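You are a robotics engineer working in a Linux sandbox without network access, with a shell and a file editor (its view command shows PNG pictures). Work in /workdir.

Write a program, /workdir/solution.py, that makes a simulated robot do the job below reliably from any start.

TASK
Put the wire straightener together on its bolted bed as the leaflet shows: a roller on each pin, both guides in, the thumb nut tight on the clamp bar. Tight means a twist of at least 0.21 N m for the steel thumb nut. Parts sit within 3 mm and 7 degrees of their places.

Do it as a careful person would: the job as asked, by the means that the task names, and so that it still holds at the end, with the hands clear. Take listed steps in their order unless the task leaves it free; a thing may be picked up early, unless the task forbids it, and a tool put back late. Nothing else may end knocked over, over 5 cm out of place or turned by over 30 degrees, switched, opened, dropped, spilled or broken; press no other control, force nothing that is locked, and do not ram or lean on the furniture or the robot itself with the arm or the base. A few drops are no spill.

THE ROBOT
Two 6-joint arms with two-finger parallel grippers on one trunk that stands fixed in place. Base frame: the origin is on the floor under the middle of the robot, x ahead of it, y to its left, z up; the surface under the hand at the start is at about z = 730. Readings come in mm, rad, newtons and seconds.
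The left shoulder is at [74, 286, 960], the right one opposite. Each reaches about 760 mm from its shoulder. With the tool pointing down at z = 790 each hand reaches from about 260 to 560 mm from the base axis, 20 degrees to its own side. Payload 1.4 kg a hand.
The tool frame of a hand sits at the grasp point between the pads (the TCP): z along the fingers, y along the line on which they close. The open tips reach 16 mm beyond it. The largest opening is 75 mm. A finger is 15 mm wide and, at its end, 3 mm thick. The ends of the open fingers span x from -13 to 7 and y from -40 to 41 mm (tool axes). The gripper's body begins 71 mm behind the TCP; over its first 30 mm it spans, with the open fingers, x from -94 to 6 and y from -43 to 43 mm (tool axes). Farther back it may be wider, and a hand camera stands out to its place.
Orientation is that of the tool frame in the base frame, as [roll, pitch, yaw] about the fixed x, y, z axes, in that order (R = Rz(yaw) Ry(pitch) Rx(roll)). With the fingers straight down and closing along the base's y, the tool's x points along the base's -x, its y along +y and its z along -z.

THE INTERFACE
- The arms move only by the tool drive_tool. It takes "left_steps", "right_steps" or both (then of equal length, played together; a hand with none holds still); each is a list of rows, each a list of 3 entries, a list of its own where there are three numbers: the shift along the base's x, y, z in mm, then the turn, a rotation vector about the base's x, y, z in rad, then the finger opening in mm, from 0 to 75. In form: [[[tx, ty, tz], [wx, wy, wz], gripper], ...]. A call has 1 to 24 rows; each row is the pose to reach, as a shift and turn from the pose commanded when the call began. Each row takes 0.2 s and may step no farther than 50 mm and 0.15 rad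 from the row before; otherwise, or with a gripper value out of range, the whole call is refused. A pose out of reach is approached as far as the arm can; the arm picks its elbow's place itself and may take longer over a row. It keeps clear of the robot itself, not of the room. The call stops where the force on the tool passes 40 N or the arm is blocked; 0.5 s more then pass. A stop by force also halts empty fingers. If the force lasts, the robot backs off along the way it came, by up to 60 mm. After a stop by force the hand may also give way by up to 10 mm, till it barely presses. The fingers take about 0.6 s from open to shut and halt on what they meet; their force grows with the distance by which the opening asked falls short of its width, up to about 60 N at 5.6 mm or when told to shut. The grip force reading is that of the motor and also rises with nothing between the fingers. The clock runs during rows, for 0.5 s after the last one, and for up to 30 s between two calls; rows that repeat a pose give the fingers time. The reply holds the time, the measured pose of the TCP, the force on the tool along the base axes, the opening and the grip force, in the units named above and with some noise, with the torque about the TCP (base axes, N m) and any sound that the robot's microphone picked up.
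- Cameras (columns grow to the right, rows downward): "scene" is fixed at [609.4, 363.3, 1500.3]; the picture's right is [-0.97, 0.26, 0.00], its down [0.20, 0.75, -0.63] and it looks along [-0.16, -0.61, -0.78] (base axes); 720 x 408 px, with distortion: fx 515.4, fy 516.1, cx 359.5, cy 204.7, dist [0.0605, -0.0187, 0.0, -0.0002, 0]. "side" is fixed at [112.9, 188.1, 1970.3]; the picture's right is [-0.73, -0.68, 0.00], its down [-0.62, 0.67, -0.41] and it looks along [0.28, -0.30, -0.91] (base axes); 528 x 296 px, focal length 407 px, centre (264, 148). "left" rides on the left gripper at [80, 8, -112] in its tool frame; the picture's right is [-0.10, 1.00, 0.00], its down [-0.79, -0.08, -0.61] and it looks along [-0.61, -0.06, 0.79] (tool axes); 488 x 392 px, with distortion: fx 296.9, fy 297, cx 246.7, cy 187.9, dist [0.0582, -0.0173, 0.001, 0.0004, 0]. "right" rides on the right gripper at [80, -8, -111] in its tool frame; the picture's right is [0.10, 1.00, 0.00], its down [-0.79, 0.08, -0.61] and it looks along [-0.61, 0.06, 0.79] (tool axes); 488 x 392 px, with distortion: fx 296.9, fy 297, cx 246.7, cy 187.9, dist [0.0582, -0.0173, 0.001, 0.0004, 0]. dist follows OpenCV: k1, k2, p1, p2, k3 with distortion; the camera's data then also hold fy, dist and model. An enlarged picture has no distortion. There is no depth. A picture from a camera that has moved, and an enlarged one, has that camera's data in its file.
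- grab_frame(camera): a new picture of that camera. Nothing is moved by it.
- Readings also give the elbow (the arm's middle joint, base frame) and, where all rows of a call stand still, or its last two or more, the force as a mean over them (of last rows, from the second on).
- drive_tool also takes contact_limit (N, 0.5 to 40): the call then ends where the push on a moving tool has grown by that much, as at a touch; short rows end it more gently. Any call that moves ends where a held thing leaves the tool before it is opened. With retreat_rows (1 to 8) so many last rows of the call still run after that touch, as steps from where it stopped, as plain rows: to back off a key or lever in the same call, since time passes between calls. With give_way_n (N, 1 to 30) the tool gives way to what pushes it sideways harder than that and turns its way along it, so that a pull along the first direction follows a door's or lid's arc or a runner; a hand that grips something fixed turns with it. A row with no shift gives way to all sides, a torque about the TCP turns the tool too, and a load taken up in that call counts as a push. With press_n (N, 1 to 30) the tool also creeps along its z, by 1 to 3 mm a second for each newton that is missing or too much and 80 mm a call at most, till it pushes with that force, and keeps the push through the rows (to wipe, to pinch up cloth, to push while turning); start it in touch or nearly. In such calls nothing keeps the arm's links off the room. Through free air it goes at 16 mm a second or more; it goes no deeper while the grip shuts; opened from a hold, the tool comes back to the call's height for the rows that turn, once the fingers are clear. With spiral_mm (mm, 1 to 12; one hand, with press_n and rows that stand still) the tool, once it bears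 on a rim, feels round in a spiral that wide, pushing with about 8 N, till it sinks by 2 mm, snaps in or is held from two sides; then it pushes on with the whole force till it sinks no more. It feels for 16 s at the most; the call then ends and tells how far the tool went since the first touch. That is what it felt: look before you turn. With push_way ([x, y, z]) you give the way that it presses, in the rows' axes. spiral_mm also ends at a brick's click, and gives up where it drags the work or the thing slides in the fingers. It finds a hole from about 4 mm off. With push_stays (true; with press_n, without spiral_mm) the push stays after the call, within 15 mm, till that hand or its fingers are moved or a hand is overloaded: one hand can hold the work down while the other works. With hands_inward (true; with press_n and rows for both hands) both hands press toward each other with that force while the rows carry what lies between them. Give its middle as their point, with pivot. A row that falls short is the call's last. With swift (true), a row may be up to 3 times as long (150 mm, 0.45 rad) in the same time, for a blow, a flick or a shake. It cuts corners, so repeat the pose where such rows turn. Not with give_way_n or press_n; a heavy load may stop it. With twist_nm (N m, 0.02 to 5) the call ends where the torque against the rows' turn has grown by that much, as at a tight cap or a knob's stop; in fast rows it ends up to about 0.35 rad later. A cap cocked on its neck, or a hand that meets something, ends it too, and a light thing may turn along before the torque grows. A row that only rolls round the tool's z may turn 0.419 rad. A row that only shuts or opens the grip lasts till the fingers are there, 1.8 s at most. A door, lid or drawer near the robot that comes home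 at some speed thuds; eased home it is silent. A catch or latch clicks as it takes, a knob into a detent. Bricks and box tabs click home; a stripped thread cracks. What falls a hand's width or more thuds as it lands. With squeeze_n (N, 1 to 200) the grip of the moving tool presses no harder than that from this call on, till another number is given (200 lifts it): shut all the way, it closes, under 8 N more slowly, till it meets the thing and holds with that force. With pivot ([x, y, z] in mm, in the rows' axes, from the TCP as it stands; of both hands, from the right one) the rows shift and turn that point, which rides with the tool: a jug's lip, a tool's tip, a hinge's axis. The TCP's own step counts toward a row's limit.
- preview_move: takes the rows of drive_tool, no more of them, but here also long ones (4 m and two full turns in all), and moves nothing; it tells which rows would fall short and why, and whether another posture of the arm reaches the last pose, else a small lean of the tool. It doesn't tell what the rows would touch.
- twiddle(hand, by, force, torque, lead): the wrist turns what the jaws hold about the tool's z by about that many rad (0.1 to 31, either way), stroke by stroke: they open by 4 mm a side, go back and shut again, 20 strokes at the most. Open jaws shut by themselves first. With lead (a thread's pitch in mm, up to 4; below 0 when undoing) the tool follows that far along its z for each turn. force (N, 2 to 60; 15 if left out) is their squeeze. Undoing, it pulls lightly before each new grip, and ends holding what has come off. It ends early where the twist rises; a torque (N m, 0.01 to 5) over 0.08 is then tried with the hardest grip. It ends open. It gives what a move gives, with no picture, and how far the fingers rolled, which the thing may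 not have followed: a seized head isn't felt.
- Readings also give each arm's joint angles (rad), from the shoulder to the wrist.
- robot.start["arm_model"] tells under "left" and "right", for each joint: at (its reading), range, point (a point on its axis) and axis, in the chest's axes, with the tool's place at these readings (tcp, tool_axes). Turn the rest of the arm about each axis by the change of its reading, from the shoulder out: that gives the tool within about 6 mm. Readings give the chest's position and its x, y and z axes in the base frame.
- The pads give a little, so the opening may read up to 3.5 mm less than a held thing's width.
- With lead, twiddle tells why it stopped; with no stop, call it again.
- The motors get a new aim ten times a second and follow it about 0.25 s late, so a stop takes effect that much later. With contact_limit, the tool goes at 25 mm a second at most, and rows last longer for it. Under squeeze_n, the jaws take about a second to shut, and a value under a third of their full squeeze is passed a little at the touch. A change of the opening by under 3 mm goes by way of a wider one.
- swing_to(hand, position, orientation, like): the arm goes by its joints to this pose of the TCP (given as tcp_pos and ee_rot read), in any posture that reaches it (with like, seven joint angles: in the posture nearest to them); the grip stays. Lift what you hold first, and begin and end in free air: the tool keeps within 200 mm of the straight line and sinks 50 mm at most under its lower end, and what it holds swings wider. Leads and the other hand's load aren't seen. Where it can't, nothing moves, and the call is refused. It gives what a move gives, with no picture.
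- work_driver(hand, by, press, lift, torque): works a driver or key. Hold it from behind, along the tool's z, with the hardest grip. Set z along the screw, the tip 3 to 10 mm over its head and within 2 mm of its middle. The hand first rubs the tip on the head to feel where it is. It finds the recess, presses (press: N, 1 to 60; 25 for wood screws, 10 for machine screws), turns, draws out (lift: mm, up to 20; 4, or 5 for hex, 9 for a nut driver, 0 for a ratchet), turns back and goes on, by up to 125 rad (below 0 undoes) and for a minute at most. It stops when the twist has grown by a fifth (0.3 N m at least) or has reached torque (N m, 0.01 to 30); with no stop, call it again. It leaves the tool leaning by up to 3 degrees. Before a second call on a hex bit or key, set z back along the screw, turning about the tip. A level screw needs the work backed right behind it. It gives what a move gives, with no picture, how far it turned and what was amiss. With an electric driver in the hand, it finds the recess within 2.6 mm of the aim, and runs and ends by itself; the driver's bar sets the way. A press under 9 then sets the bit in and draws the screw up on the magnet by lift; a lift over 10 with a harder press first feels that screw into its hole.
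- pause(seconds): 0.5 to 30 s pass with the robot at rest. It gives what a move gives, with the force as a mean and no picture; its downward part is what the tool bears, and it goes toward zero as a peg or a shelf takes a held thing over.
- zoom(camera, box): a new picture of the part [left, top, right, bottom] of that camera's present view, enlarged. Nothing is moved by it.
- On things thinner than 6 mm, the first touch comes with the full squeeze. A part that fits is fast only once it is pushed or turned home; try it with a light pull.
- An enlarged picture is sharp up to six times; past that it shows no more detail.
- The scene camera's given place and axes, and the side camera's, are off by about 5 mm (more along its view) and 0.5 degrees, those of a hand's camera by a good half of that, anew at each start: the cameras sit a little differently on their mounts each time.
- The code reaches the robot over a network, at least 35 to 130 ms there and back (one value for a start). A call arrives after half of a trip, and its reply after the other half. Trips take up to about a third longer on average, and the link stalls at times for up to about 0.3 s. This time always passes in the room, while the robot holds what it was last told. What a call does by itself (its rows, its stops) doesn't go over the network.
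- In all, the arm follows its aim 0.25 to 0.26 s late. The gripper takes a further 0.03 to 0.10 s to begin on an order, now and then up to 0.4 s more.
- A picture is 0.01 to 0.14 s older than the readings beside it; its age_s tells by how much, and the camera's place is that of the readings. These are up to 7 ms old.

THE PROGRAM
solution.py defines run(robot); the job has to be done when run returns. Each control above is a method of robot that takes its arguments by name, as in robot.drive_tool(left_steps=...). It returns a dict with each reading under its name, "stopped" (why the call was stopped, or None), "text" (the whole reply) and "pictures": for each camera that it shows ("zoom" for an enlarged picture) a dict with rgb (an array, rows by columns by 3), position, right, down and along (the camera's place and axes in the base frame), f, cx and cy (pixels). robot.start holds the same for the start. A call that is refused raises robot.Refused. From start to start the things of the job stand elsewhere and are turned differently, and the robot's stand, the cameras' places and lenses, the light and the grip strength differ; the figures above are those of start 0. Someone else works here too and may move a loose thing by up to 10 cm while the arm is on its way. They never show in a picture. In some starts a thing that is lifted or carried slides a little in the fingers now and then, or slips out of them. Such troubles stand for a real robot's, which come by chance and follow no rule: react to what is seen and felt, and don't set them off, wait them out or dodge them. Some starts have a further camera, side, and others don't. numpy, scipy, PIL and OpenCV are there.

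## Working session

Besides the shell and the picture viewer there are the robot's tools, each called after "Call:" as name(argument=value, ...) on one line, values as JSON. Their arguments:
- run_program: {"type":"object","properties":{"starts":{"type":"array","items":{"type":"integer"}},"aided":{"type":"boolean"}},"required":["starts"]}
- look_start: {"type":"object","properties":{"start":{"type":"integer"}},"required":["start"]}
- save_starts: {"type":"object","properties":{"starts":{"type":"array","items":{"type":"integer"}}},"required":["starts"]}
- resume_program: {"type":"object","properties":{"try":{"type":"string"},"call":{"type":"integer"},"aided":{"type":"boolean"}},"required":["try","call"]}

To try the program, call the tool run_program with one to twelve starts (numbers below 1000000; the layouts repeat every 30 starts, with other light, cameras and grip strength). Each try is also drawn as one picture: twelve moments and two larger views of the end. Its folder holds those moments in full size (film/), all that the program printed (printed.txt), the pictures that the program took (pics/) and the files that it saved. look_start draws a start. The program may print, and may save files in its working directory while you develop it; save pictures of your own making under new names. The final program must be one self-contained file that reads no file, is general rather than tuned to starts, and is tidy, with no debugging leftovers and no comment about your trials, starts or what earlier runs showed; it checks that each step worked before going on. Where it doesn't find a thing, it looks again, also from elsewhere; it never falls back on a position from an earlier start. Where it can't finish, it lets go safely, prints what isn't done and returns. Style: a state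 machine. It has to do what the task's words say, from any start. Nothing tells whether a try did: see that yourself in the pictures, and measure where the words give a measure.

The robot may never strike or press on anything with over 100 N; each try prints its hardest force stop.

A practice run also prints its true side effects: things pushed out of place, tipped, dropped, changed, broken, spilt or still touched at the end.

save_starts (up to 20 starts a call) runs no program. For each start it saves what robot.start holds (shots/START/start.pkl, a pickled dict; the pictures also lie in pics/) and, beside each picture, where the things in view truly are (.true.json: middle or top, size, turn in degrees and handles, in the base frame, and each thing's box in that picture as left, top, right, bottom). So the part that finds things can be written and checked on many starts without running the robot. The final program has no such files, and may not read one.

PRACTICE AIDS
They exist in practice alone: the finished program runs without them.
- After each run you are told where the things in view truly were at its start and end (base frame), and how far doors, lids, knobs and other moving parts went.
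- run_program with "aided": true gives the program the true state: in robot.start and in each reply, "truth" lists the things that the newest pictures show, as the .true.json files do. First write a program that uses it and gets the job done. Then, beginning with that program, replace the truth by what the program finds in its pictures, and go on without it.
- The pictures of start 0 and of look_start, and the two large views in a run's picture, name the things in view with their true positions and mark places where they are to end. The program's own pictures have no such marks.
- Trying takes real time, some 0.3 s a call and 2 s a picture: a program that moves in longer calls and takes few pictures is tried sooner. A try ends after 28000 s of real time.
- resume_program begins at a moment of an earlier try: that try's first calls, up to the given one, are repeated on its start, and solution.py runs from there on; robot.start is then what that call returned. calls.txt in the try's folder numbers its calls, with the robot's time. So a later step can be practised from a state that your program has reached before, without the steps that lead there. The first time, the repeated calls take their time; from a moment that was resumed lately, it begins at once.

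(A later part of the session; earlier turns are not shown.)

```bash
cd /workdir; ls; wc -l src/*.py; cat src/p1*.py src/p2*.py
```

```text
dev
old
pics
runs
shots
solution.py
src
start0
   118 src/debug.py
     4 src/ed.py
    31 src/lib.py
   198 src/p1_geometry.py
   171 src/p2_things.py
   209 src/p3_vision.py
   230 src/p4_finding.py
   270 src/p5_arm.py
   274 src/p6_planning.py
   657 src/p7_job.py
    26 src/rec.py
  2188 total
"""Puts the wire straightener together on its bolted bed.

All places are kept in the bed's frame: origin under the middle of the plate, x toward the
stud, y to the left, z up from the table; lengths are in mm and angles in rad. The scene camera
finds the bed and the parts. Each arm is calibrated against the bed with its own camera, which
then guides every grasp and every fit. A state machine works through the leaflet's steps.
"""
import collections
import copy
import enum
import itertools
from dataclasses import dataclass, field

import cv2
import numpy as np
from scipy.ndimage import maximum_filter
from scipy.optimize import least_squares
from scipy.spatial import ConvexHull
from scipy.spatial.transform import Rotation

DEG = np.pi / 180
X, Y, Z = np.eye(3)
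inv, norm = np.linalg.inv, np.linalg.norm


# ---------------------------------------------------------------------------- rigid motions

def pose_of(rotation=None, position=(0, 0, 0)):
    pose = np.eye(4)
    if rotation is not None:
        pose[:3, :3] = rotation
    pose[:3, 3] = position
    return pose


def shift(*position):
    return pose_of(None, np.hstack(position))


def about(axis, angles):
    """Turns about a unit axis through the origin, one 4 x 4 matrix for each angle."""
    angles = np.asarray(angles, float)[..., None, None]
    cross = np.zeros((4, 4))
    cross[:3, :3] = np.cross(np.eye(3), axis)
    return np.eye(4) + np.sin(angles) * cross + (1 - np.cos(angles)) * (cross @ cross)


def apply(pose, points):
    return np.asarray(points, float) @ pose[:3, :3].T + pose[:3, 3]


def motion(twist, pivot=(0, 0, 0)):
    """The motion that shifts the pivot by twist[:3] and turns about it by twist[3:]."""
    rotation = Rotation.from_rotvec(twist[3:]).as_matrix()
    return pose_of(rotation, pivot - rotation @ pivot + twist[:3])


def twist_of(move, pivot=(0, 0, 0)):
    return np.r_[apply(move, pivot) - pivot, Rotation.from_matrix(move[:3, :3]).as_rotvec()]


def between(start, end):
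    """Shift and rotation vector that take one pose to another."""
    return twist_of(end @ inv(start), start[:3, 3])


def yaw_of(pose):
    return np.arctan2(pose[1, 0], pose[0, 0])


def wrap(angle, period=2 * np.pi):
    return (angle + period / 2) % period - period / 2


def spread(xy, z, tilt, yaw):
    """How far a pose may be off, as six standard deviations (angles given in degrees)."""
    return np.array([xy, xy, z, tilt * DEG, tilt * DEG, yaw * DEG])


# ---------------------------------------------------------------------------- shapes

class Solid:
    """A convex body, by its corners and its face planes."""

    def __init__(self, corners, planes=None):
        self.corners = np.asarray(corners, float)
        if planes is None:
            planes = np.unique(ConvexHull(self.corners).equations.round(5), axis=0)
        self.planes = planes

    def moved(self, pose):
        return Solid(apply(pose, self.corners), self.planes @ inv(pose))

    def distance(self, points):
        return (points @ self.planes[:, :3].T + self.planes[:, 3]).max(-1)

    def skin(self, step):
        """Points about one step apart all over the surface."""
        found = []
        for triangle in self.corners[ConvexHull(self.corners).simplices]:
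            n = int(np.ceil(norm(triangle - triangle[[1, 2, 0]], axis=1).max() / step * 2))
            shares = [(i, j, n - i - j) for i in range(n + 1) for j in range(n + 1 - i)]
            found.append(np.array(shares) / n @ triangle)
        kept = list(self.corners)
        for point in np.vstack(found):
            if norm(np.array(kept) - point, axis=1).min() > step * 0.85:
                kept.append(point)
        return np.array(kept)


def cuboid(xs, ys, zs):
    return Solid(list(itertools.product(xs, ys, zs)))


def polygon(radius, sides, x=0, y=0):
    angles = (np.arange(sides) + 0.5) * 2 * np.pi / sides
    return np.c_[x + radius * np.cos(angles), y + radius * np.sin(angles)]


def prism(outline, zs):
    return Solid([(x, y, z) for x, y in outline for z in zs])


def hidden(eye, points, solids, slack=0.12):
    """Which of the points lie behind or inside one of the solids, seen from the eye."""
    if not solids or not len(points):
        return np.zeros(len(points), bool)
    planes = np.vstack([solid.planes for solid in solids])
    starts = np.cumsum([0] + [len(solid.planes) for solid in solids[:-1]])
    here = points @ planes[:, :3].T + planes[:, 3] + slack
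    change = planes[:, :3] @ eye + planes[:, 3] + slack - here
    crossing = -here / np.where(abs(change) < 1e-9, 1e-9, change)
    enter = np.maximum.reduceat(np.where(change <= -1e-9, crossing, 0), starts, axis=1)
    leave = np.minimum.reduceat(np.where(change > -1e-9, crossing, 1), starts, axis=1)
    return (leave > np.maximum(enter, 0)).any(1)


class Shape:
    """The edges and the solids of a rigid thing, in its own frame."""

    def __init__(self, step):
        self.step = step
        self.samples = np.empty((0, 6))     # point and tangent
        self.rounds = []                    # cylinders, whose outline depends on the eye
        self.solids = []

    def sampled(self, start, end):
        start, way = np.array(start, float), np.subtract(end, start)
        n = max(2, round(norm(way) / self.step))
        shares = (np.arange(n)[:, None] + 0.5) / n
        return np.c_[start + shares * way, np.tile(way / norm(way), (n, 1))]

    def line(self, *corners):
        for start, end in zip(corners, corners[1:]):
            self.samples = np.vstack([self.samples, self.sampled(start, end)])

    def loop(self, outline, z):
        self.line(*[(x, y, z) for x, y in [*outline, outline[0]]])

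    def ring(self, x, y, z, radius, pose=np.eye(4), density=1.5):
        ways = polygon(1, round(density * 2 * np.pi * radius / self.step))
        points = np.c_[(x, y) + radius * ways, np.full(len(ways), z)]
        tangents = np.c_[-ways[:, 1], ways[:, 0], np.zeros(len(ways))]
        rows = np.c_[apply(pose, points), tangents @ pose[:3, :3].T]
        self.samples = np.vstack([self.samples, rows])

    def prism(self, outline, low, high):
        self.loop(outline, low)
        self.loop(outline, high)
        for x, y in outline:
            self.line((x, y, low), (x, y, high))
        self.solids.append(prism(outline, (low, high)))

    def box(self, xs, ys, zs):
        self.prism([(xs[0], ys[0]), (xs[1], ys[0]), (xs[1], ys[1]), (xs[0], ys[1])], *zs)

    def cylinder(self, x, y, low, high, radius, chamfer=0.0):
        self.rounds.append((x, y, low + chamfer, high - chamfer, radius))
        levels = [(low, radius - chamfer), (low + chamfer, radius),
                  (high - chamfer, radius), (high, radius - chamfer)]
        for z, r in sorted(set(levels)):
            self.ring(x, y, z, r, density=1)
        self.solids.append(Solid([(*p, z) for z, r in levels for p in polygon(r, 24, x, y)]))

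    def edges(self, eye):
        """The edge samples that the thing itself does not hide from the eye."""
        rows = [self.samples]
        for x, y, low, high, radius in self.rounds:
            toward = np.arctan2(eye[1] - y, eye[0] - x)
            half = np.arccos(radius / max(radius, np.hypot(eye[0] - x, eye[1] - y)))
            for angle in (toward - half, toward + half):
                foot = (x + radius * np.cos(angle), y + radius * np.sin(angle))
                rows.append(self.sampled((*foot, low), (*foot, high)))
        rows = np.vstack(rows)
        return rows[~hidden(eye, rows[:, :3], self.solids)]

    def placed(self, pose):
        return [solid.moved(pose) for solid in self.solids]


# ---------------------------------------------------------------------------- the things

TABLE_HEIGHT = 730
PLATE_TOP, RAIL_TOP, STUD_TOP, PIN_TOP = 10, 26, 52, 52
RAIL_HOLES = [(-36.5, y) for y in (0, -52, 52)]
BLOCK_HOLES = [(x, -10) for x in (-26, 26)]
SOCKETS = [(-21.5, y) for y in (-99, 99)]
STUD = (38, 0)
RACK_HOLES = [(0, y) for y in (-76, -38, 0, 38, 76)]


def bed_shape():
    bed, foot = Shape(2), PLATE_TOP + 0.2
    corners = np.array([(-1, -1), (1, -1), (1, 1), (-1, 1)])
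    bed.loop(corners * (64.5, 114.6), 9.45)
    bed.loop(corners * (64.9, 114.8), 0.9)
    bed.solids.append(prism(corners * (64.5, 114.6), (0.9, 9.45)))
    bed.box((-56, -20), (-78, 78), (foot, RAIL_TOP))
    bed.box((25.7, 63.7), (-15.2, 15.2), (foot, 25.4))
    for x, y in RAIL_HOLES:
        bed.ring(x, y, RAIL_TOP, 5.1, density=2)
    for side in (-1, 1):
        bed.box((55.2, 63.7), (11.7 * side, 15.3 * side), (25.4, 32.6))
        bed.box((-17.8, 24.7), (45.75 * side, 51.2 * side), (foot, 17.55))
        for x in (-52, 49.9):
            bed.prism(polygon(7, 6)[:, ::-1] + (x, 100 * side), foot, 13.6)
    for x, y in SOCKETS:
        bed.prism((x, y) + corners * (11.1, 8.1), foot, 25.7)
        bed.loop((x, y) + corners * (8.33, 5.32), 25.7)
    bed.cylinder(*STUD, 22, STUD_TOP, 3.82, 0.8)
    return bed


def slab_shape(size, holes, radius, step):
    slab = Shape(step)
    half = np.array(size) / 2
    slab.box(*np.c_[-half, half])
    for (x, y), z in itertools.product(holes, (-half[2], half[2])):
        slab.ring(x, y, z, radius, density=2)
    return slab


def guide_shape():
    guide = slab_shape((9.7, 15.7, 35.7), [], 0, 0.8)
    for x in (-4.85, 4.85):
        guide.ring(0, 0, 0, 2.2, shift(x, 0, 5) @ about(Y, np.pi / 2))
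    return guide


def nut_shape():
    nut = Shape(1)
    nut.cylinder(0, 0, -2.5, 7.5, 14.65)
    nut.cylinder(0, 0, -7.5, -2.5, 7.7)
    for z in (-7.5, 7.5):
        nut.ring(0, 0, z, 4.25)
    return nut


def roller_shape():
    roller = Shape(1)
    roller.cylinder(0, 0, -7, 7, 16)
    for z in (-7, 7):
        roller.ring(0, 0, z, 5.3)
    return roller


def pin_shape():
    pin = Shape(0.7)
    pin.cylinder(0, 0, -21, 21, 5, 1.2)
    return pin


def rack_shape():
    rack = Shape(3)
    rack.box((-24, 24), (-100, 100), (-13, -1))
    rack.box((-18, 18), (-98, 98), (-1, 13))
    return rack


def reel_shape():
    reel = Shape(2)
    reel.cylinder(0, 0, -10, 10, 25)
    return reel


@dataclass(eq=False)
class Kind:
    """A kind of thing. Its frame lies in its middle, with z up when it stands."""
    name: str
    count: int
    shape: Shape
    size: tuple
    colour: str
    turns: int = 1              # how many turns about z leave it the same; 0 for a round thing
    bite: float = 0             # how far below its top the fingertips grip it
    falls: tuple = ()           # the turns that take it from standing to its other ways to rest

    @property
    def rests(self):
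        """The poses in which it can rest on the table at the origin, the standing one first."""
        return [shift(0, 0, abs(turn[2, :3]) @ self.size / 2) @ turn for turn in (np.eye(4), *self.falls)]

    @property
    def corners(self):
        return np.vstack([solid.corners for solid in self.shape.solids])


ON_SIDE, ON_FACE, ON_HEAD = about(X, 90 * DEG), about(Y, 90 * DEG), about(X, 180 * DEG)
BED = bed_shape()
BLOCK = Kind("slide block", 1, slab_shape((90, 44, 16), BLOCK_HOLES, 5.3, 1.5),
             (90, 44, 16), "yellow", 1, 5.5)
BAR = Kind("clamp bar", 1, slab_shape((21.7, 49.7, 11.7), [(0, 0)], 4.6, 1),
           (22, 50, 12), "red", 2, 8.5, (ON_FACE,))
NUT = Kind("thumb nut", 1, nut_shape(), (30, 30, 15), "grey", 0, 10, (ON_SIDE, ON_HEAD))
PIN = Kind("pin", 5, pin_shape(), (10, 10, 42), "grey", 0, 14, (ON_SIDE,))
ROLLER = Kind("roller", 5, roller_shape(), (32, 32, 14), "black", 0, 10.5, (ON_SIDE,))
GUIDE = Kind("guide", 2, guide_shape(), (10, 16, 36), "yellow", 2, 14, (ON_SIDE, ON_FACE))
RACK = Kind("pin rack", 1, rack_shape(), (48, 200, 26), "yellow", 2)
REEL = Kind("reel", 2, reel_shape(), (50, 50, 20), "bright", 0)


@dataclass(eq=False)
class Thing:
    kind: Kind
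    pose: np.ndarray
    score: float = 1.0

    @property
    def at(self):
        return self.pose[:3, 3]

    @property
    def corners(self):
        return apply(self.pose, self.kind.corners)

    def solids(self):
        return self.kind.shape.placed(self.pose)


# The hand, in its tool frame. A finger is given by levels along z: its back edge (x), and how
# far its inner and its outer face lie from the plane in which the two fingers meet.
FINGER_FRONT = 6.9
FINGER_LEVELS = [(17.2, -4.4, 0, 1.63), (-12.45, -27.6, 0.24, 7.1), (-30, -44.8, 1.85, 14.4),
                 (-52, -68, 3, 24.5), (-71, -92, 3, 24.5)]
FINGER = [Solid([(x, y, z) for z, back, *ys in pair for x in (FINGER_FRONT, back) for y in ys])
          for pair in zip(FINGER_LEVELS, FINGER_LEVELS[1:])]
HAND_BODY = [cuboid((-94, 12), (-50, 50), (-90, -68)),
             prism(polygon(32, 8, -44, 0), (-200, -90))]
CAMERA_BODY = [cuboid((-14, 86), (-13, 13), (-128, -114)),
               cuboid((-12, 12), (-20, 20), (-22, 2)).moved(shift(80, 0, -112) @ about(Y, -0.66))]


def hand_solids(opening):
    fingers = [Solid(solid.corners * (1, side, 1) + (0, side * opening / 2, 0))
               for solid in FINGER for side in (-1, 1)]
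    return fingers + HAND_BODY


def finger_outline(opening):
    """The edges of the fingers that stand out against what lies beyond them."""
    outline = Shape(1)
    for side in (-1, 1):
        half = side * opening / 2
        front = [(FINGER_FRONT, half + side * outer, z) for z, _, _, outer in FINGER_LEVELS[:3]]
        back = [(x, half + side * inner, z) for z, x, inner, _ in FINGER_LEVELS[:3]]
        outline.line(*front)
        outline.line(*back)
        outline.line(front[0], back[0])
    return outline
```

```bash
cd /workdir; cat src/p3*.py src/p4*.py
```

```text
# ---------------------------------------------------------------------------- pictures

class View:
    """A picture with its camera's pose, and the solids that may stand in its way."""

    def __init__(self, picture):
        self.rgb = picture["rgb"]
        self.size = np.array(self.rgb.shape[1::-1])
        self.focal = np.array([picture["f"], picture.get("fy", picture["f"])])
        self.centre = np.array([picture["cx"], picture["cy"]])
        self.lens = picture.get("dist", (0, 0))[:2]
        axes = np.transpose([picture[name] for name in ("right", "down", "along")])
        self.read_pose = pose_of(Rotation.from_matrix(axes).as_matrix(), picture["position"])
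        self.pose = self.read_pose
        self.screens = []
        self.table = np.ones(3)
        self.soft = softened(self.rgb)

    def excerpt(self, point, radius, scale):
        """The part of the picture round a point, at no more than so many pixels to the mm."""
        part = copy.copy(self)
        factor = min(1, scale / self.scale(point))
        half = int(radius * self.scale(point) * factor) + 4
        corner = self.project(point) * factor - half
        smooth = cv2.GaussianBlur(self.rgb, (0, 0), max(0.1, 0.45 / factor - 0.3))
        part.rgb = cv2.warpAffine(smooth, np.c_[np.eye(2) * factor, -corner], (2 * half, 2 * half),
                                  borderMode=cv2.BORDER_REPLICATE)
        part.size, part.soft = np.array([2 * half, 2 * half]), softened(part.rgb)
        part.focal, part.centre = self.focal * factor, self.centre * factor - corner
        return part

    def seen_from(self, frame):
        """The same view, with its places given in another frame."""
        other = copy.copy(self)
        other.pose = inv(frame) @ self.pose
        other.screens = [solid.moved(inv(frame)) for solid in self.screens]
        return other

    def behind(self, solids):
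        """The same view, with more solids standing in its way."""
        other = copy.copy(self)
        other.screens = self.screens + solids
        return other

    @property
    def eye(self):
        return self.pose[:3, 3]

    def bulge(self, flat):
        square = np.minimum((flat ** 2).sum(-1, keepdims=True), 2)
        return 1 + square * (self.lens[0] + square * self.lens[1])

    def project(self, points):
        local = apply(inv(self.pose), points)
        flat = local[..., :2] / np.maximum(local[..., 2:], 1)
        return self.centre + self.focal * flat * self.bulge(flat)

    def ground(self, pixels, height=0):
        """Where the rays of these pixels come down to a height."""
        bent = (np.asarray(pixels) - self.centre) / self.focal
        flat = bent / self.bulge(bent / self.bulge(bent))
        rays = flat @ self.pose[:3, :2].T + self.pose[:3, 2]
        return self.eye + rays * (height - self.eye[2]) / np.minimum(rays[..., 2:], -1e-3)

    def inside(self, pixels, rim=3):
        return ((pixels > rim) & (pixels < self.size - 1 - rim)).all(-1)

    def scale(self, point):
        """Pixels to the millimetre at a point."""
        return self.focal[0] / max(10, (point - self.eye) @ self.pose[:3, 2])

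    def box_round(self, points, most=6):
        """The box for an enlarged picture that shows all of these points."""
        pixels = self.project(points)
        low, high = pixels.min(0), pixels.max(0)
        half = self.size / 2 * np.clip(((high - low) / self.size).max(), 1 / most, 1)
        middle = np.clip((low + high) / 2, half, self.size - half)
        return [int(round(value)) for value in (*(middle - half), *(middle + half))]

    def outline(self, shape, pose, most=500):
        """A shape's visible edge points, their pixels and normals, and the share that shows."""
        rows = shape.edges(apply(inv(pose), self.eye))
        rows = rows[::max(1, len(rows) // most)]
        points = apply(pose, rows[:, :3])
        pixels = self.project(points)
        ways = self.project(points + 0.1 * rows[:, 3:] @ pose[:3, :3].T) - pixels
        normals = np.c_[-ways[:, 1], ways[:, 0]] / (norm(ways, axis=1, keepdims=True) + 1e-9)
        seen = self.inside(pixels)
        seen[seen] = ~hidden(self.eye, points[seen], self.screens)
        return points[seen], pixels[seen], normals[seen], seen.mean()

    def edges_near(self, pixels, normals, reach):
        """Offsets along each normal at which the picture changes most, and how clearly."""
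        offsets = np.arange(-reach - 1, reach + 1.01, 0.5)
        across = pixels[:, None] + offsets[:, None] * normals[:, None]
        along = np.c_[-normals[:, 1], normals[:, 0]][:, None]
        lines = [sample(self.soft, across + step * along, cv2.INTER_CUBIC) for step in (-1.5, 0, 1.5)]
        profile = sum(lines) / 3
        change = norm(profile[:, 2:] - profile[:, :-2], axis=2) / np.sqrt(3)
        askew = norm(lines[2] - lines[0], axis=2)[:, 2:-2] / np.sqrt(3) / 3
        before, here, after = change[:, :-2], change[:, 1:-1], change[:, 2:]
        fine = np.clip((before - after) / np.minimum(before - 2 * here + after, -1e-9), -1, 1)
        peak = np.where((here >= before) & (here > after), here, 0) ** 2
        clarity = peak / (peak + 0.012 ** 2) / (1 + (askew / (0.35 * here + 1e-6)) ** 4)
        return offsets[2:-2] + fine / 4, clarity

    def edge_maps(self, blur):
        """For eight directions, how much more the picture changes that way than the others."""
        dx, dy = (cv2.Sobel(self.soft, -1, *order) for order in ((1, 0), (0, 1)))
        maps = np.array([np.minimum(norm(dx * np.cos(a) + dy * np.sin(a), axis=2), 0.35)
                         for a in np.arange(8) * np.pi / 8], "f4")
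        return np.array([cv2.GaussianBlur(m, (0, 0), blur) for m in maps - maps.mean(0)])


def softened(rgb):
    return cv2.GaussianBlur(np.sqrt(rgb.astype("f4") / 255), (0, 0), 0.8)


def sample(image, pixels, how=cv2.INTER_LINEAR):
    pixels = np.asarray(pixels, "f4")
    return cv2.remap(image, pixels[..., 0], pixels[..., 1], how, borderMode=cv2.BORDER_REPLICATE)


@dataclass
class Fit:
    pose: np.ndarray
    support: float = 0.0        # the share of the visible edges that the picture bears out
    shown: float = 0.0          # the share of the edges that are in sight
    doubt: np.ndarray = field(default_factory=lambda: np.full(6, np.inf))


def fit(view, shape, guess, doubt, widths=(3, 2, 1.4, 1, 0.7), start=None, pivot=None):
    """Draws a shape's edges onto those of the picture. The pose is held to the guess as firmly
    as the doubt (about the pivot) asks, and the search narrows through the widths (pixels)."""
    pose = guess if start is None else start
    anchor = guess[:3, 3] if pivot is None else pivot
    result = Fit(pose)
    for width in widths:
        points, pixels, normals, shown = view.outline(shape, pose)
        if len(points) < 12:
            return Fit(pose)
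        offsets, clarity = view.edges_near(pixels, normals, np.ceil(3 * width))
        pivot = apply(pose @ inv(guess), anchor)
        local = apply(inv(view.pose), points)
        pull = np.c_[normals, -(normals * local[:, :2]).sum(1) / local[:, 2]]
        pull = (pull * view.focal[0] / local[:, 2:]) @ view.pose[:3, :3].T
        slopes = np.c_[pull, np.cross(points - pivot, pull)]
        strayed, step = twist_of(pose @ inv(guess), anchor), np.zeros(6)
        for _ in range(4):
            misses = (slopes @ step)[:, None] - offsets
            shares = clarity * np.exp(-0.5 * (misses / width) ** 2)
            total = shares.sum(1)
            trust = total / (total + 0.15)
            weights = trust * min(1, 80 / len(points)) / max(0.7, width / 2) ** 2
            miss = (shares * misses).sum(1) / (total + 1e-9)
            stiffness = slopes.T @ (slopes * weights[:, None]) + np.diag(doubt ** -2.0)
            step -= np.linalg.solve(stiffness,
                                    slopes.T @ (weights * miss) + (strayed + step) / doubt ** 2)
        pose = motion(step, pivot) @ pose
        result = Fit(pose, trust.mean(), shown, np.sqrt(np.diag(inv(stiffness))))
    return result


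def slide_scores(view, maps, shape, pose, reach):
    """How well a shape's edges match when the picture of it slides by up to reach pixels."""
    _, pixels, normals, _ = view.outline(shape, pose, 200)
    sectors = np.round(np.arctan2(normals[:, 1], normals[:, 0]) / np.pi * 8).astype(int) % 8
    scores = np.zeros((2 * reach + 1, 2 * reach + 1), "f4")
    for (u, v), sector in zip(pixels.round().astype(int), sectors):
        scores += maps[sector, v:v + 2 * reach + 1, u:u + 2 * reach + 1]
    return scores / max(20, len(pixels))


def best_slides(view, maps, shape, poses, reach, count):
    """The best few distinct matches, as (score, pose, slide in pixels), among sliding poses."""
    maps = np.pad(maps, ((0, 0), (reach, reach), (reach, reach)))
    found = []
    for pose in poses:
        scores = slide_scores(view, maps, shape, pose, reach)
        rows, columns = np.nonzero(scores == maximum_filter(scores, 9))
        for i in np.argsort(-scores[rows, columns])[:count]:
            found.append((scores[rows[i], columns[i]], pose, np.array([columns[i], rows[i]]) - reach))
    kept = []
    for score, pose, slide in sorted(found, key=lambda match: -match[0]):
        if len(kept) < count and not any(
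                norm(slide - near) < 4 and norm(between(pose, like)[3:]) < 14 * DEG
                for _, like, near in kept):
            kept.append((score, pose, slide))
    return kept


def find_camera(view, doubt, wide=False):
    """Corrects the view's pose by the edges of the bed, if they bear it out; gives the fit."""
    starts = [np.eye(4)]
    if wide:
        sight = -view.eye
        poses = [motion(np.r_[sight * farther, sight / norm(sight) * roll * DEG])
                 for roll in range(-6, 7, 2) for farther in (-0.04, 0, 0.04)]
        for _, pose, slide in best_slides(view, view.edge_maps(2), BED, poses, 55, 2):
            starts.append(shift(view.pose[:3, :2] @ slide / view.scale(np.zeros(3))) @ pose)
    blur = max(3.0, view.scale(np.zeros(3)) * min(doubt[0], 1.2))
    widths = [*np.geomspace(blur, 2, 3), 1.4, 1, 0.7]
    best = max((fit(view, BED, np.eye(4), doubt, widths, start, view.eye) for start in starts),
               key=lambda found: found.support)
    if best.support > 0.5:
        view.pose = inv(best.pose) @ view.pose
    return best


# ---------------------------------------------------------------------------- finding things

WORK_AREA = ((-330, 250), (-470, 400))


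def grid(xs, ys, step, height=0):
    """Points of a level grid, with x along the first index."""
    x, y = np.meshgrid(np.arange(*xs, step), np.arange(*ys, step), indexing="ij")
    return np.stack([x, y, np.full(x.shape, height)], -1).astype(float)


def ramp(values, low, high):
    return np.clip((values - low) / (high - low), 0, 1)


def likeness(colour, rgb, table):
    """How much, from 0 to 1, pixels look like a colour, taking the table for a middle grey."""
    red, green, blue = np.moveaxis(np.log((rgb + 6.0) / (table + 6.0)), -1, 0)
    light, warmth = (red + green + blue) / 3, red - blue
    tint = np.hypot(red - green, green - blue)
    if colour == "table":
        return ramp(tint, 0.16, 0.08) * ramp(light, -0.85, -0.65)
    if colour == "green":
        return ramp(green - (red + blue) / 2, 0.08, 0.16) * ramp(green - red, 0.05, 0.15)
    if colour == "black":
        return ramp(light, -0.2, -0.7) * ramp(tint, 0.5, 0.3)
    if colour == "grey":
        return ramp(tint, 0.45, 0.25) * ramp(light, -1.1, -0.7)
    if colour == "red":
        return ramp(red - green, 0.25, 0.45) * ramp(red - 2 * green + blue, 0.05, 0.3)
    if colour == "yellow":
        glare = 1 + ramp(rgb[..., 0], 240, 255)
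        return ramp(warmth * glare, 0.12, 0.3) * ramp((green - blue) * glare, 0.08, 0.2)
    return ramp(tint, 0.12, 0.25)


def find_bed(view):
    """The bed's pose in the frame that the view's pose is given in, by its colour and edges."""
    step = 4
    points = grid((100, 900), (-600, 600), step, TABLE_HEIGHT + 14)
    pixels = view.project(points)
    colours, seen = sample(view.rgb, pixels), view.inside(pixels)
    near = seen & (norm(points[..., :2] - (450, 0), axis=-1) < 300)
    green = (likeness("green", colours, np.median(colours[near], 0)) * seen).astype("f4")
    cells, best = grid((-160, 161), (-160, 161), step), (-np.inf,)
    for yaw in np.arange(0, 180, 4) * DEG:
        beyond = (abs(apply(about(Z, -yaw), cells)[..., :2]) - (65, 115)).max(-1)
        match = cv2.filter2D(green, -1, (beyond < 0) - 1.5 * ((beyond > 8) & (beyond < 22)))
        if match.max() > best[0]:
            best = match.max(), points[np.unravel_index(match.argmax(), match.shape)], yaw
    _, centre, yaw = best
    poses = [shift(centre[:2], TABLE_HEIGHT) @ about(Z, yaw + (half + nudge) * DEG)
             for half in (0, 180) for nudge in (-4, -2, 0, 2, 4)]
    fits = [fit(view, BED, slid(view, pose, slide), spread(10, 6, 0.5, 3), (2, 1.4, 1, 0.7))
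            for _, pose, slide in best_slides(view, view.edge_maps(1), BED, poses, 12, 4)]
    return max(fits, key=lambda found: found.support)


def slid(view, pose, slide):
    """The pose, moved over the table so that its picture slides by so many pixels."""
    centre = pose[:3, 3]
    return shift(view.ground(view.project(centre) + slide, centre[2]) - centre) @ pose


def tile_boxes(view, points):
    """Overlapping boxes for enlarged pictures that together show these points in detail."""
    pixels = view.project(points)
    pixels = pixels[view.inside(pixels)]
    size = view.size / np.clip(1.3 / view.scale(np.zeros(3)), 2, 4)
    low, high = pixels.min(0), np.maximum(pixels.max(0) - size, pixels.min(0))
    overlap = 60 * view.scale(np.zeros(3))
    counts = np.ceil((high - low) / (size - overlap)).astype(int) + 1
    corners = itertools.product(*[np.linspace(*ends) for ends in zip(low, high, counts)])
    corners = [np.minimum(corner, view.size - size) for corner in corners]
    return [[int(value) for value in (*corner, *(corner + size))] for corner in corners
            if (abs(pixels - corner - size / 2) < size / 2 - overlap / 3).all(1).any()]


def table_colour(view, things=()):
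    """The colour of the bare table in a picture."""
    pixels = grid((4, view.size[0] - 4), (4, view.size[1] - 4), 12)[..., :2].reshape(-1, 2)
    points = view.ground(pixels)
    bare = (abs(points[:, :2] - (-70, -40)) < (235, 350)).all(1)
    solids = [BED.solids[0], *view.screens, *[s for thing in things for s in thing.solids()]]
    bare[bare] = ~hidden(view.eye, points[bare] + 0.5 * Z, solids)
    colours = sample(cv2.blur(view.rgb, (3, 3)), pixels[None, bare | (bare.sum() < 20)])[0]
    colours = colours.astype(float)
    hues = np.log(colours[:, [0, 2]] + 6) - np.log(colours[:, 1:2] + 6)
    plain = norm(hues, axis=1) < 0.35
    common = np.median(hues[plain | ~plain.any()], 0)
    apart = norm(hues - common, axis=1)
    return np.median(colours[apart <= np.quantile(apart, 0.4)], 0)


def colours_of(view, kind, pose):
    """Colours that a picture has inside a thing's outline, and just outside it."""
    corners = view.project(apply(pose, kind.corners))
    hull = cv2.convexHull(corners.astype("f4"))[:, 0]
    rim = np.vstack([hull + share * (np.roll(hull, 1, 0) - hull) for share in (0, 0.33, 0.67)])
    middle = view.project(pose[:3, 3])
    outward = (rim - middle) / norm(rim - middle, axis=1, keepdims=True)
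    for pixels in (np.vstack([middle + part * (rim - middle) for part in (0.4, 0.6, 0.8)]),
                   rim + outward * (2 + 4 * view.scale(pose[:3, 3]))):
        seen = view.inside(pixels) & ~hidden(view.eye, view.ground(pixels, pose[2, 3]), view.screens)
        yield sample(view.rgb, pixels[None])[0, seen] if seen.any() else view.table[None]


def colour_match(view, kind, pose):
    """How well a thing's colour fills its outline, less how much it spills beyond it."""
    within, beyond = (likeness(kind.colour, colours, view.table).mean()
                      for colours in colours_of(view, kind, pose))
    if kind.colour == "grey":
        return within
    return min(1, within * (2 if kind.colour == "black" else 1)) - 0.6 * beyond


def rated(view, kind, found):
    """A fit as a thing, scored by its edges and its colour."""
    score = found.support * ramp(colour_match(view, kind, found.pose), -0.2, 0.7)
    return Thing(kind, found.pose, score * ramp(found.shown, 0.2, 0.7))


def locate(view, kind, poses, radius, doubt, tries=4):
    """The best match for a thing within a radius of any of these poses, which share a place."""
    centre, extent = poses[0][:3, 3], norm(kind.size) / 2
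    coarse = view.excerpt(centre, extent + radius, min(1.5, 32 / extent))
    reach = int(radius * coarse.scale(centre)) + 2
    blur = max(2, 1.5 * view.scale(centre) / coarse.scale(centre))
    widths = (*np.geomspace(blur, 1.4, 3), 1, 0.7)
    matches = best_slides(coarse, coarse.edge_maps(1.2), kind.shape, poses, reach, tries)
    found = [rated(view, kind, fit(view, kind.shape, slid(coarse, pose, slide), doubt, widths))
             for _, pose, slide in matches]
    return max(found, key=lambda thing: thing.score)


def roller_or_nut(view, thing):
    """Tells the two discs apart, by their bores and by how dark their sides are."""
    roller, nut = (fit(view, kind.shape, thing.pose, spread(5, 1, 0.2, 5)) for kind in (ROLLER, NUT))
    within, _ = colours_of(view, ROLLER, roller.pose)
    light = np.quantile(np.log((within + 6.0) / (view.table + 6.0)).mean(1), 0.15)
    if (roller.support - nut.support + 0.06) / 0.04 - (light + 1.05) / 0.3 > 0:
        return rated(view, ROLLER, roller)
    return rated(view, NUT, nut)


def any_yaw(kind, rest, place):
    """The poses of a thing that rests on a place in one way, however it is turned there."""
    turns = kind.turns if upright(rest) else 1
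    return shift(place) @ about(Z, np.arange(0, 360 / turns, 6) * DEG if turns else [0]) @ rest


def upright(pose):
    return pose[2, 2] > 0.9


def likely_places(view, kind, known):
    """Places, best first, where a picture has an unknown patch of this kind's size and colour."""
    step = 2
    points = grid(*WORK_AREA, step, kind.size[2] / 2)
    pixels = view.project(points)
    seen = view.inside(pixels)
    image = likeness(kind.colour, view.rgb, view.table).astype("f4")
    if kind.colour == "grey":
        slope = np.hypot(*[cv2.Sobel(view.soft.mean(2), -1, *way) for way in ((1, 0), (0, 1))])
        image *= ramp(slope, 0.04, 0.2)
    for thing in known:
        if thing.kind.colour == kind.colour:
            cv2.fillConvexPoly(image, cv2.convexHull(view.project(thing.corners).astype("i4")), 0)
    patch = sample(image, pixels) * seen
    width = np.sqrt(kind.size[0] * kind.size[1]) / 2.5 / step
    patch = cv2.GaussianBlur(patch, (0, 0), width) - cv2.GaussianBlur(patch, (0, 0), 2.2 * width)
    peaks = (patch == maximum_filter(patch, int(3 * width))) & (patch > 0.04) & seen
    return points[peaks][np.argsort(-patch[peaks])]


def floor_behind(view, kind, place, solids):
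    """The spot of the table or of the solids that a thing seen toward a place would rest on."""
    half = min(kind.size) / 2
    ray = np.array([view.ground(view.project(place), z + half) for z in range(40, -1, -2)])
    under = np.min([solid.distance(ray - (half + 0.6) * Z) for solid in solids], 0) < 0
    return ray[under.argmax()] - half * Z if under.any() else place * (1, 1, 0)


def detect(view, kind, known, room, fallen):
    """What seems to be of this kind in a picture, besides the known things. A kind that may
    have fallen is looked for in every way to rest, and on the bed too."""
    solids = BED.solids + [solid for thing in known for solid in thing.solids()]
    view = view.behind(solids)
    places = likely_places(view, kind, known)
    places = places[room.on_table(places)]
    if fallen:
        places = [floor_behind(view, kind, place, solids) for place in places[:kind.count + 9]]
    else:
        places = places[(abs(places[:, :2]) > (62, 112)).any(1)][:kind.count + 3] * (1, 1, 0)
    found = []
    for place, rest in itertools.product(places, kind.rests if fallen else kind.rests[:1]):
        doubt = spread(5, 3, 8, 15) if place[2] > 1 else spread(5, 0.7, 0.2, 15)
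        thing = locate(view, kind, any_yaw(kind, rest, place), 8 + max(kind.size) / 4, doubt)
        found.append(roller_or_nut(view, thing) if kind in (ROLLER, NUT) else thing)
    return [thing for thing in found if room.on_table(thing.at)]


def overlap(one, other):
    """Whether two things would take up the same space."""
    return any((solid.distance(np.vstack([b.at, 0.3 * b.at + 0.7 * b.corners])) < 0).any()
               for a, b in ((one, other), (other, one)) for solid in a.solids())


def sift(found, known):
    """The best of the finds, as many as are missing of each kind and none within another."""
    kept = list(known)
    for thing in sorted(found, key=lambda thing: -thing.score):
        enough = sum(other.kind is thing.kind for other in kept) >= thing.kind.count
        if thing.score > 0.45 and not enough and not any(overlap(thing, other) for other in kept):
            kept.append(thing)
    return kept[len(known):]


def table_edges(view):
    """The x of the table's near edge and the y of its right edge, where the wall stands."""
    step = 3
    points = grid((-450, 120), (-600, 200), step)
    pixels = view.project(points)
    bare = (likeness("table", sample(view.rgb, pixels), view.table) - 0.45) * view.inside(pixels)
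    xs, ys = points[:, 0, 0], points[0, :, 1]
    near = xs[np.cumsum(bare[::-1, ys > -330].mean(1))[::-1].argmax()]
    right = ys[np.cumsum(bare[xs > -230, ::-1].mean(0))[::-1].argmax()]
    return min(near, -150), min(right, -250)
```

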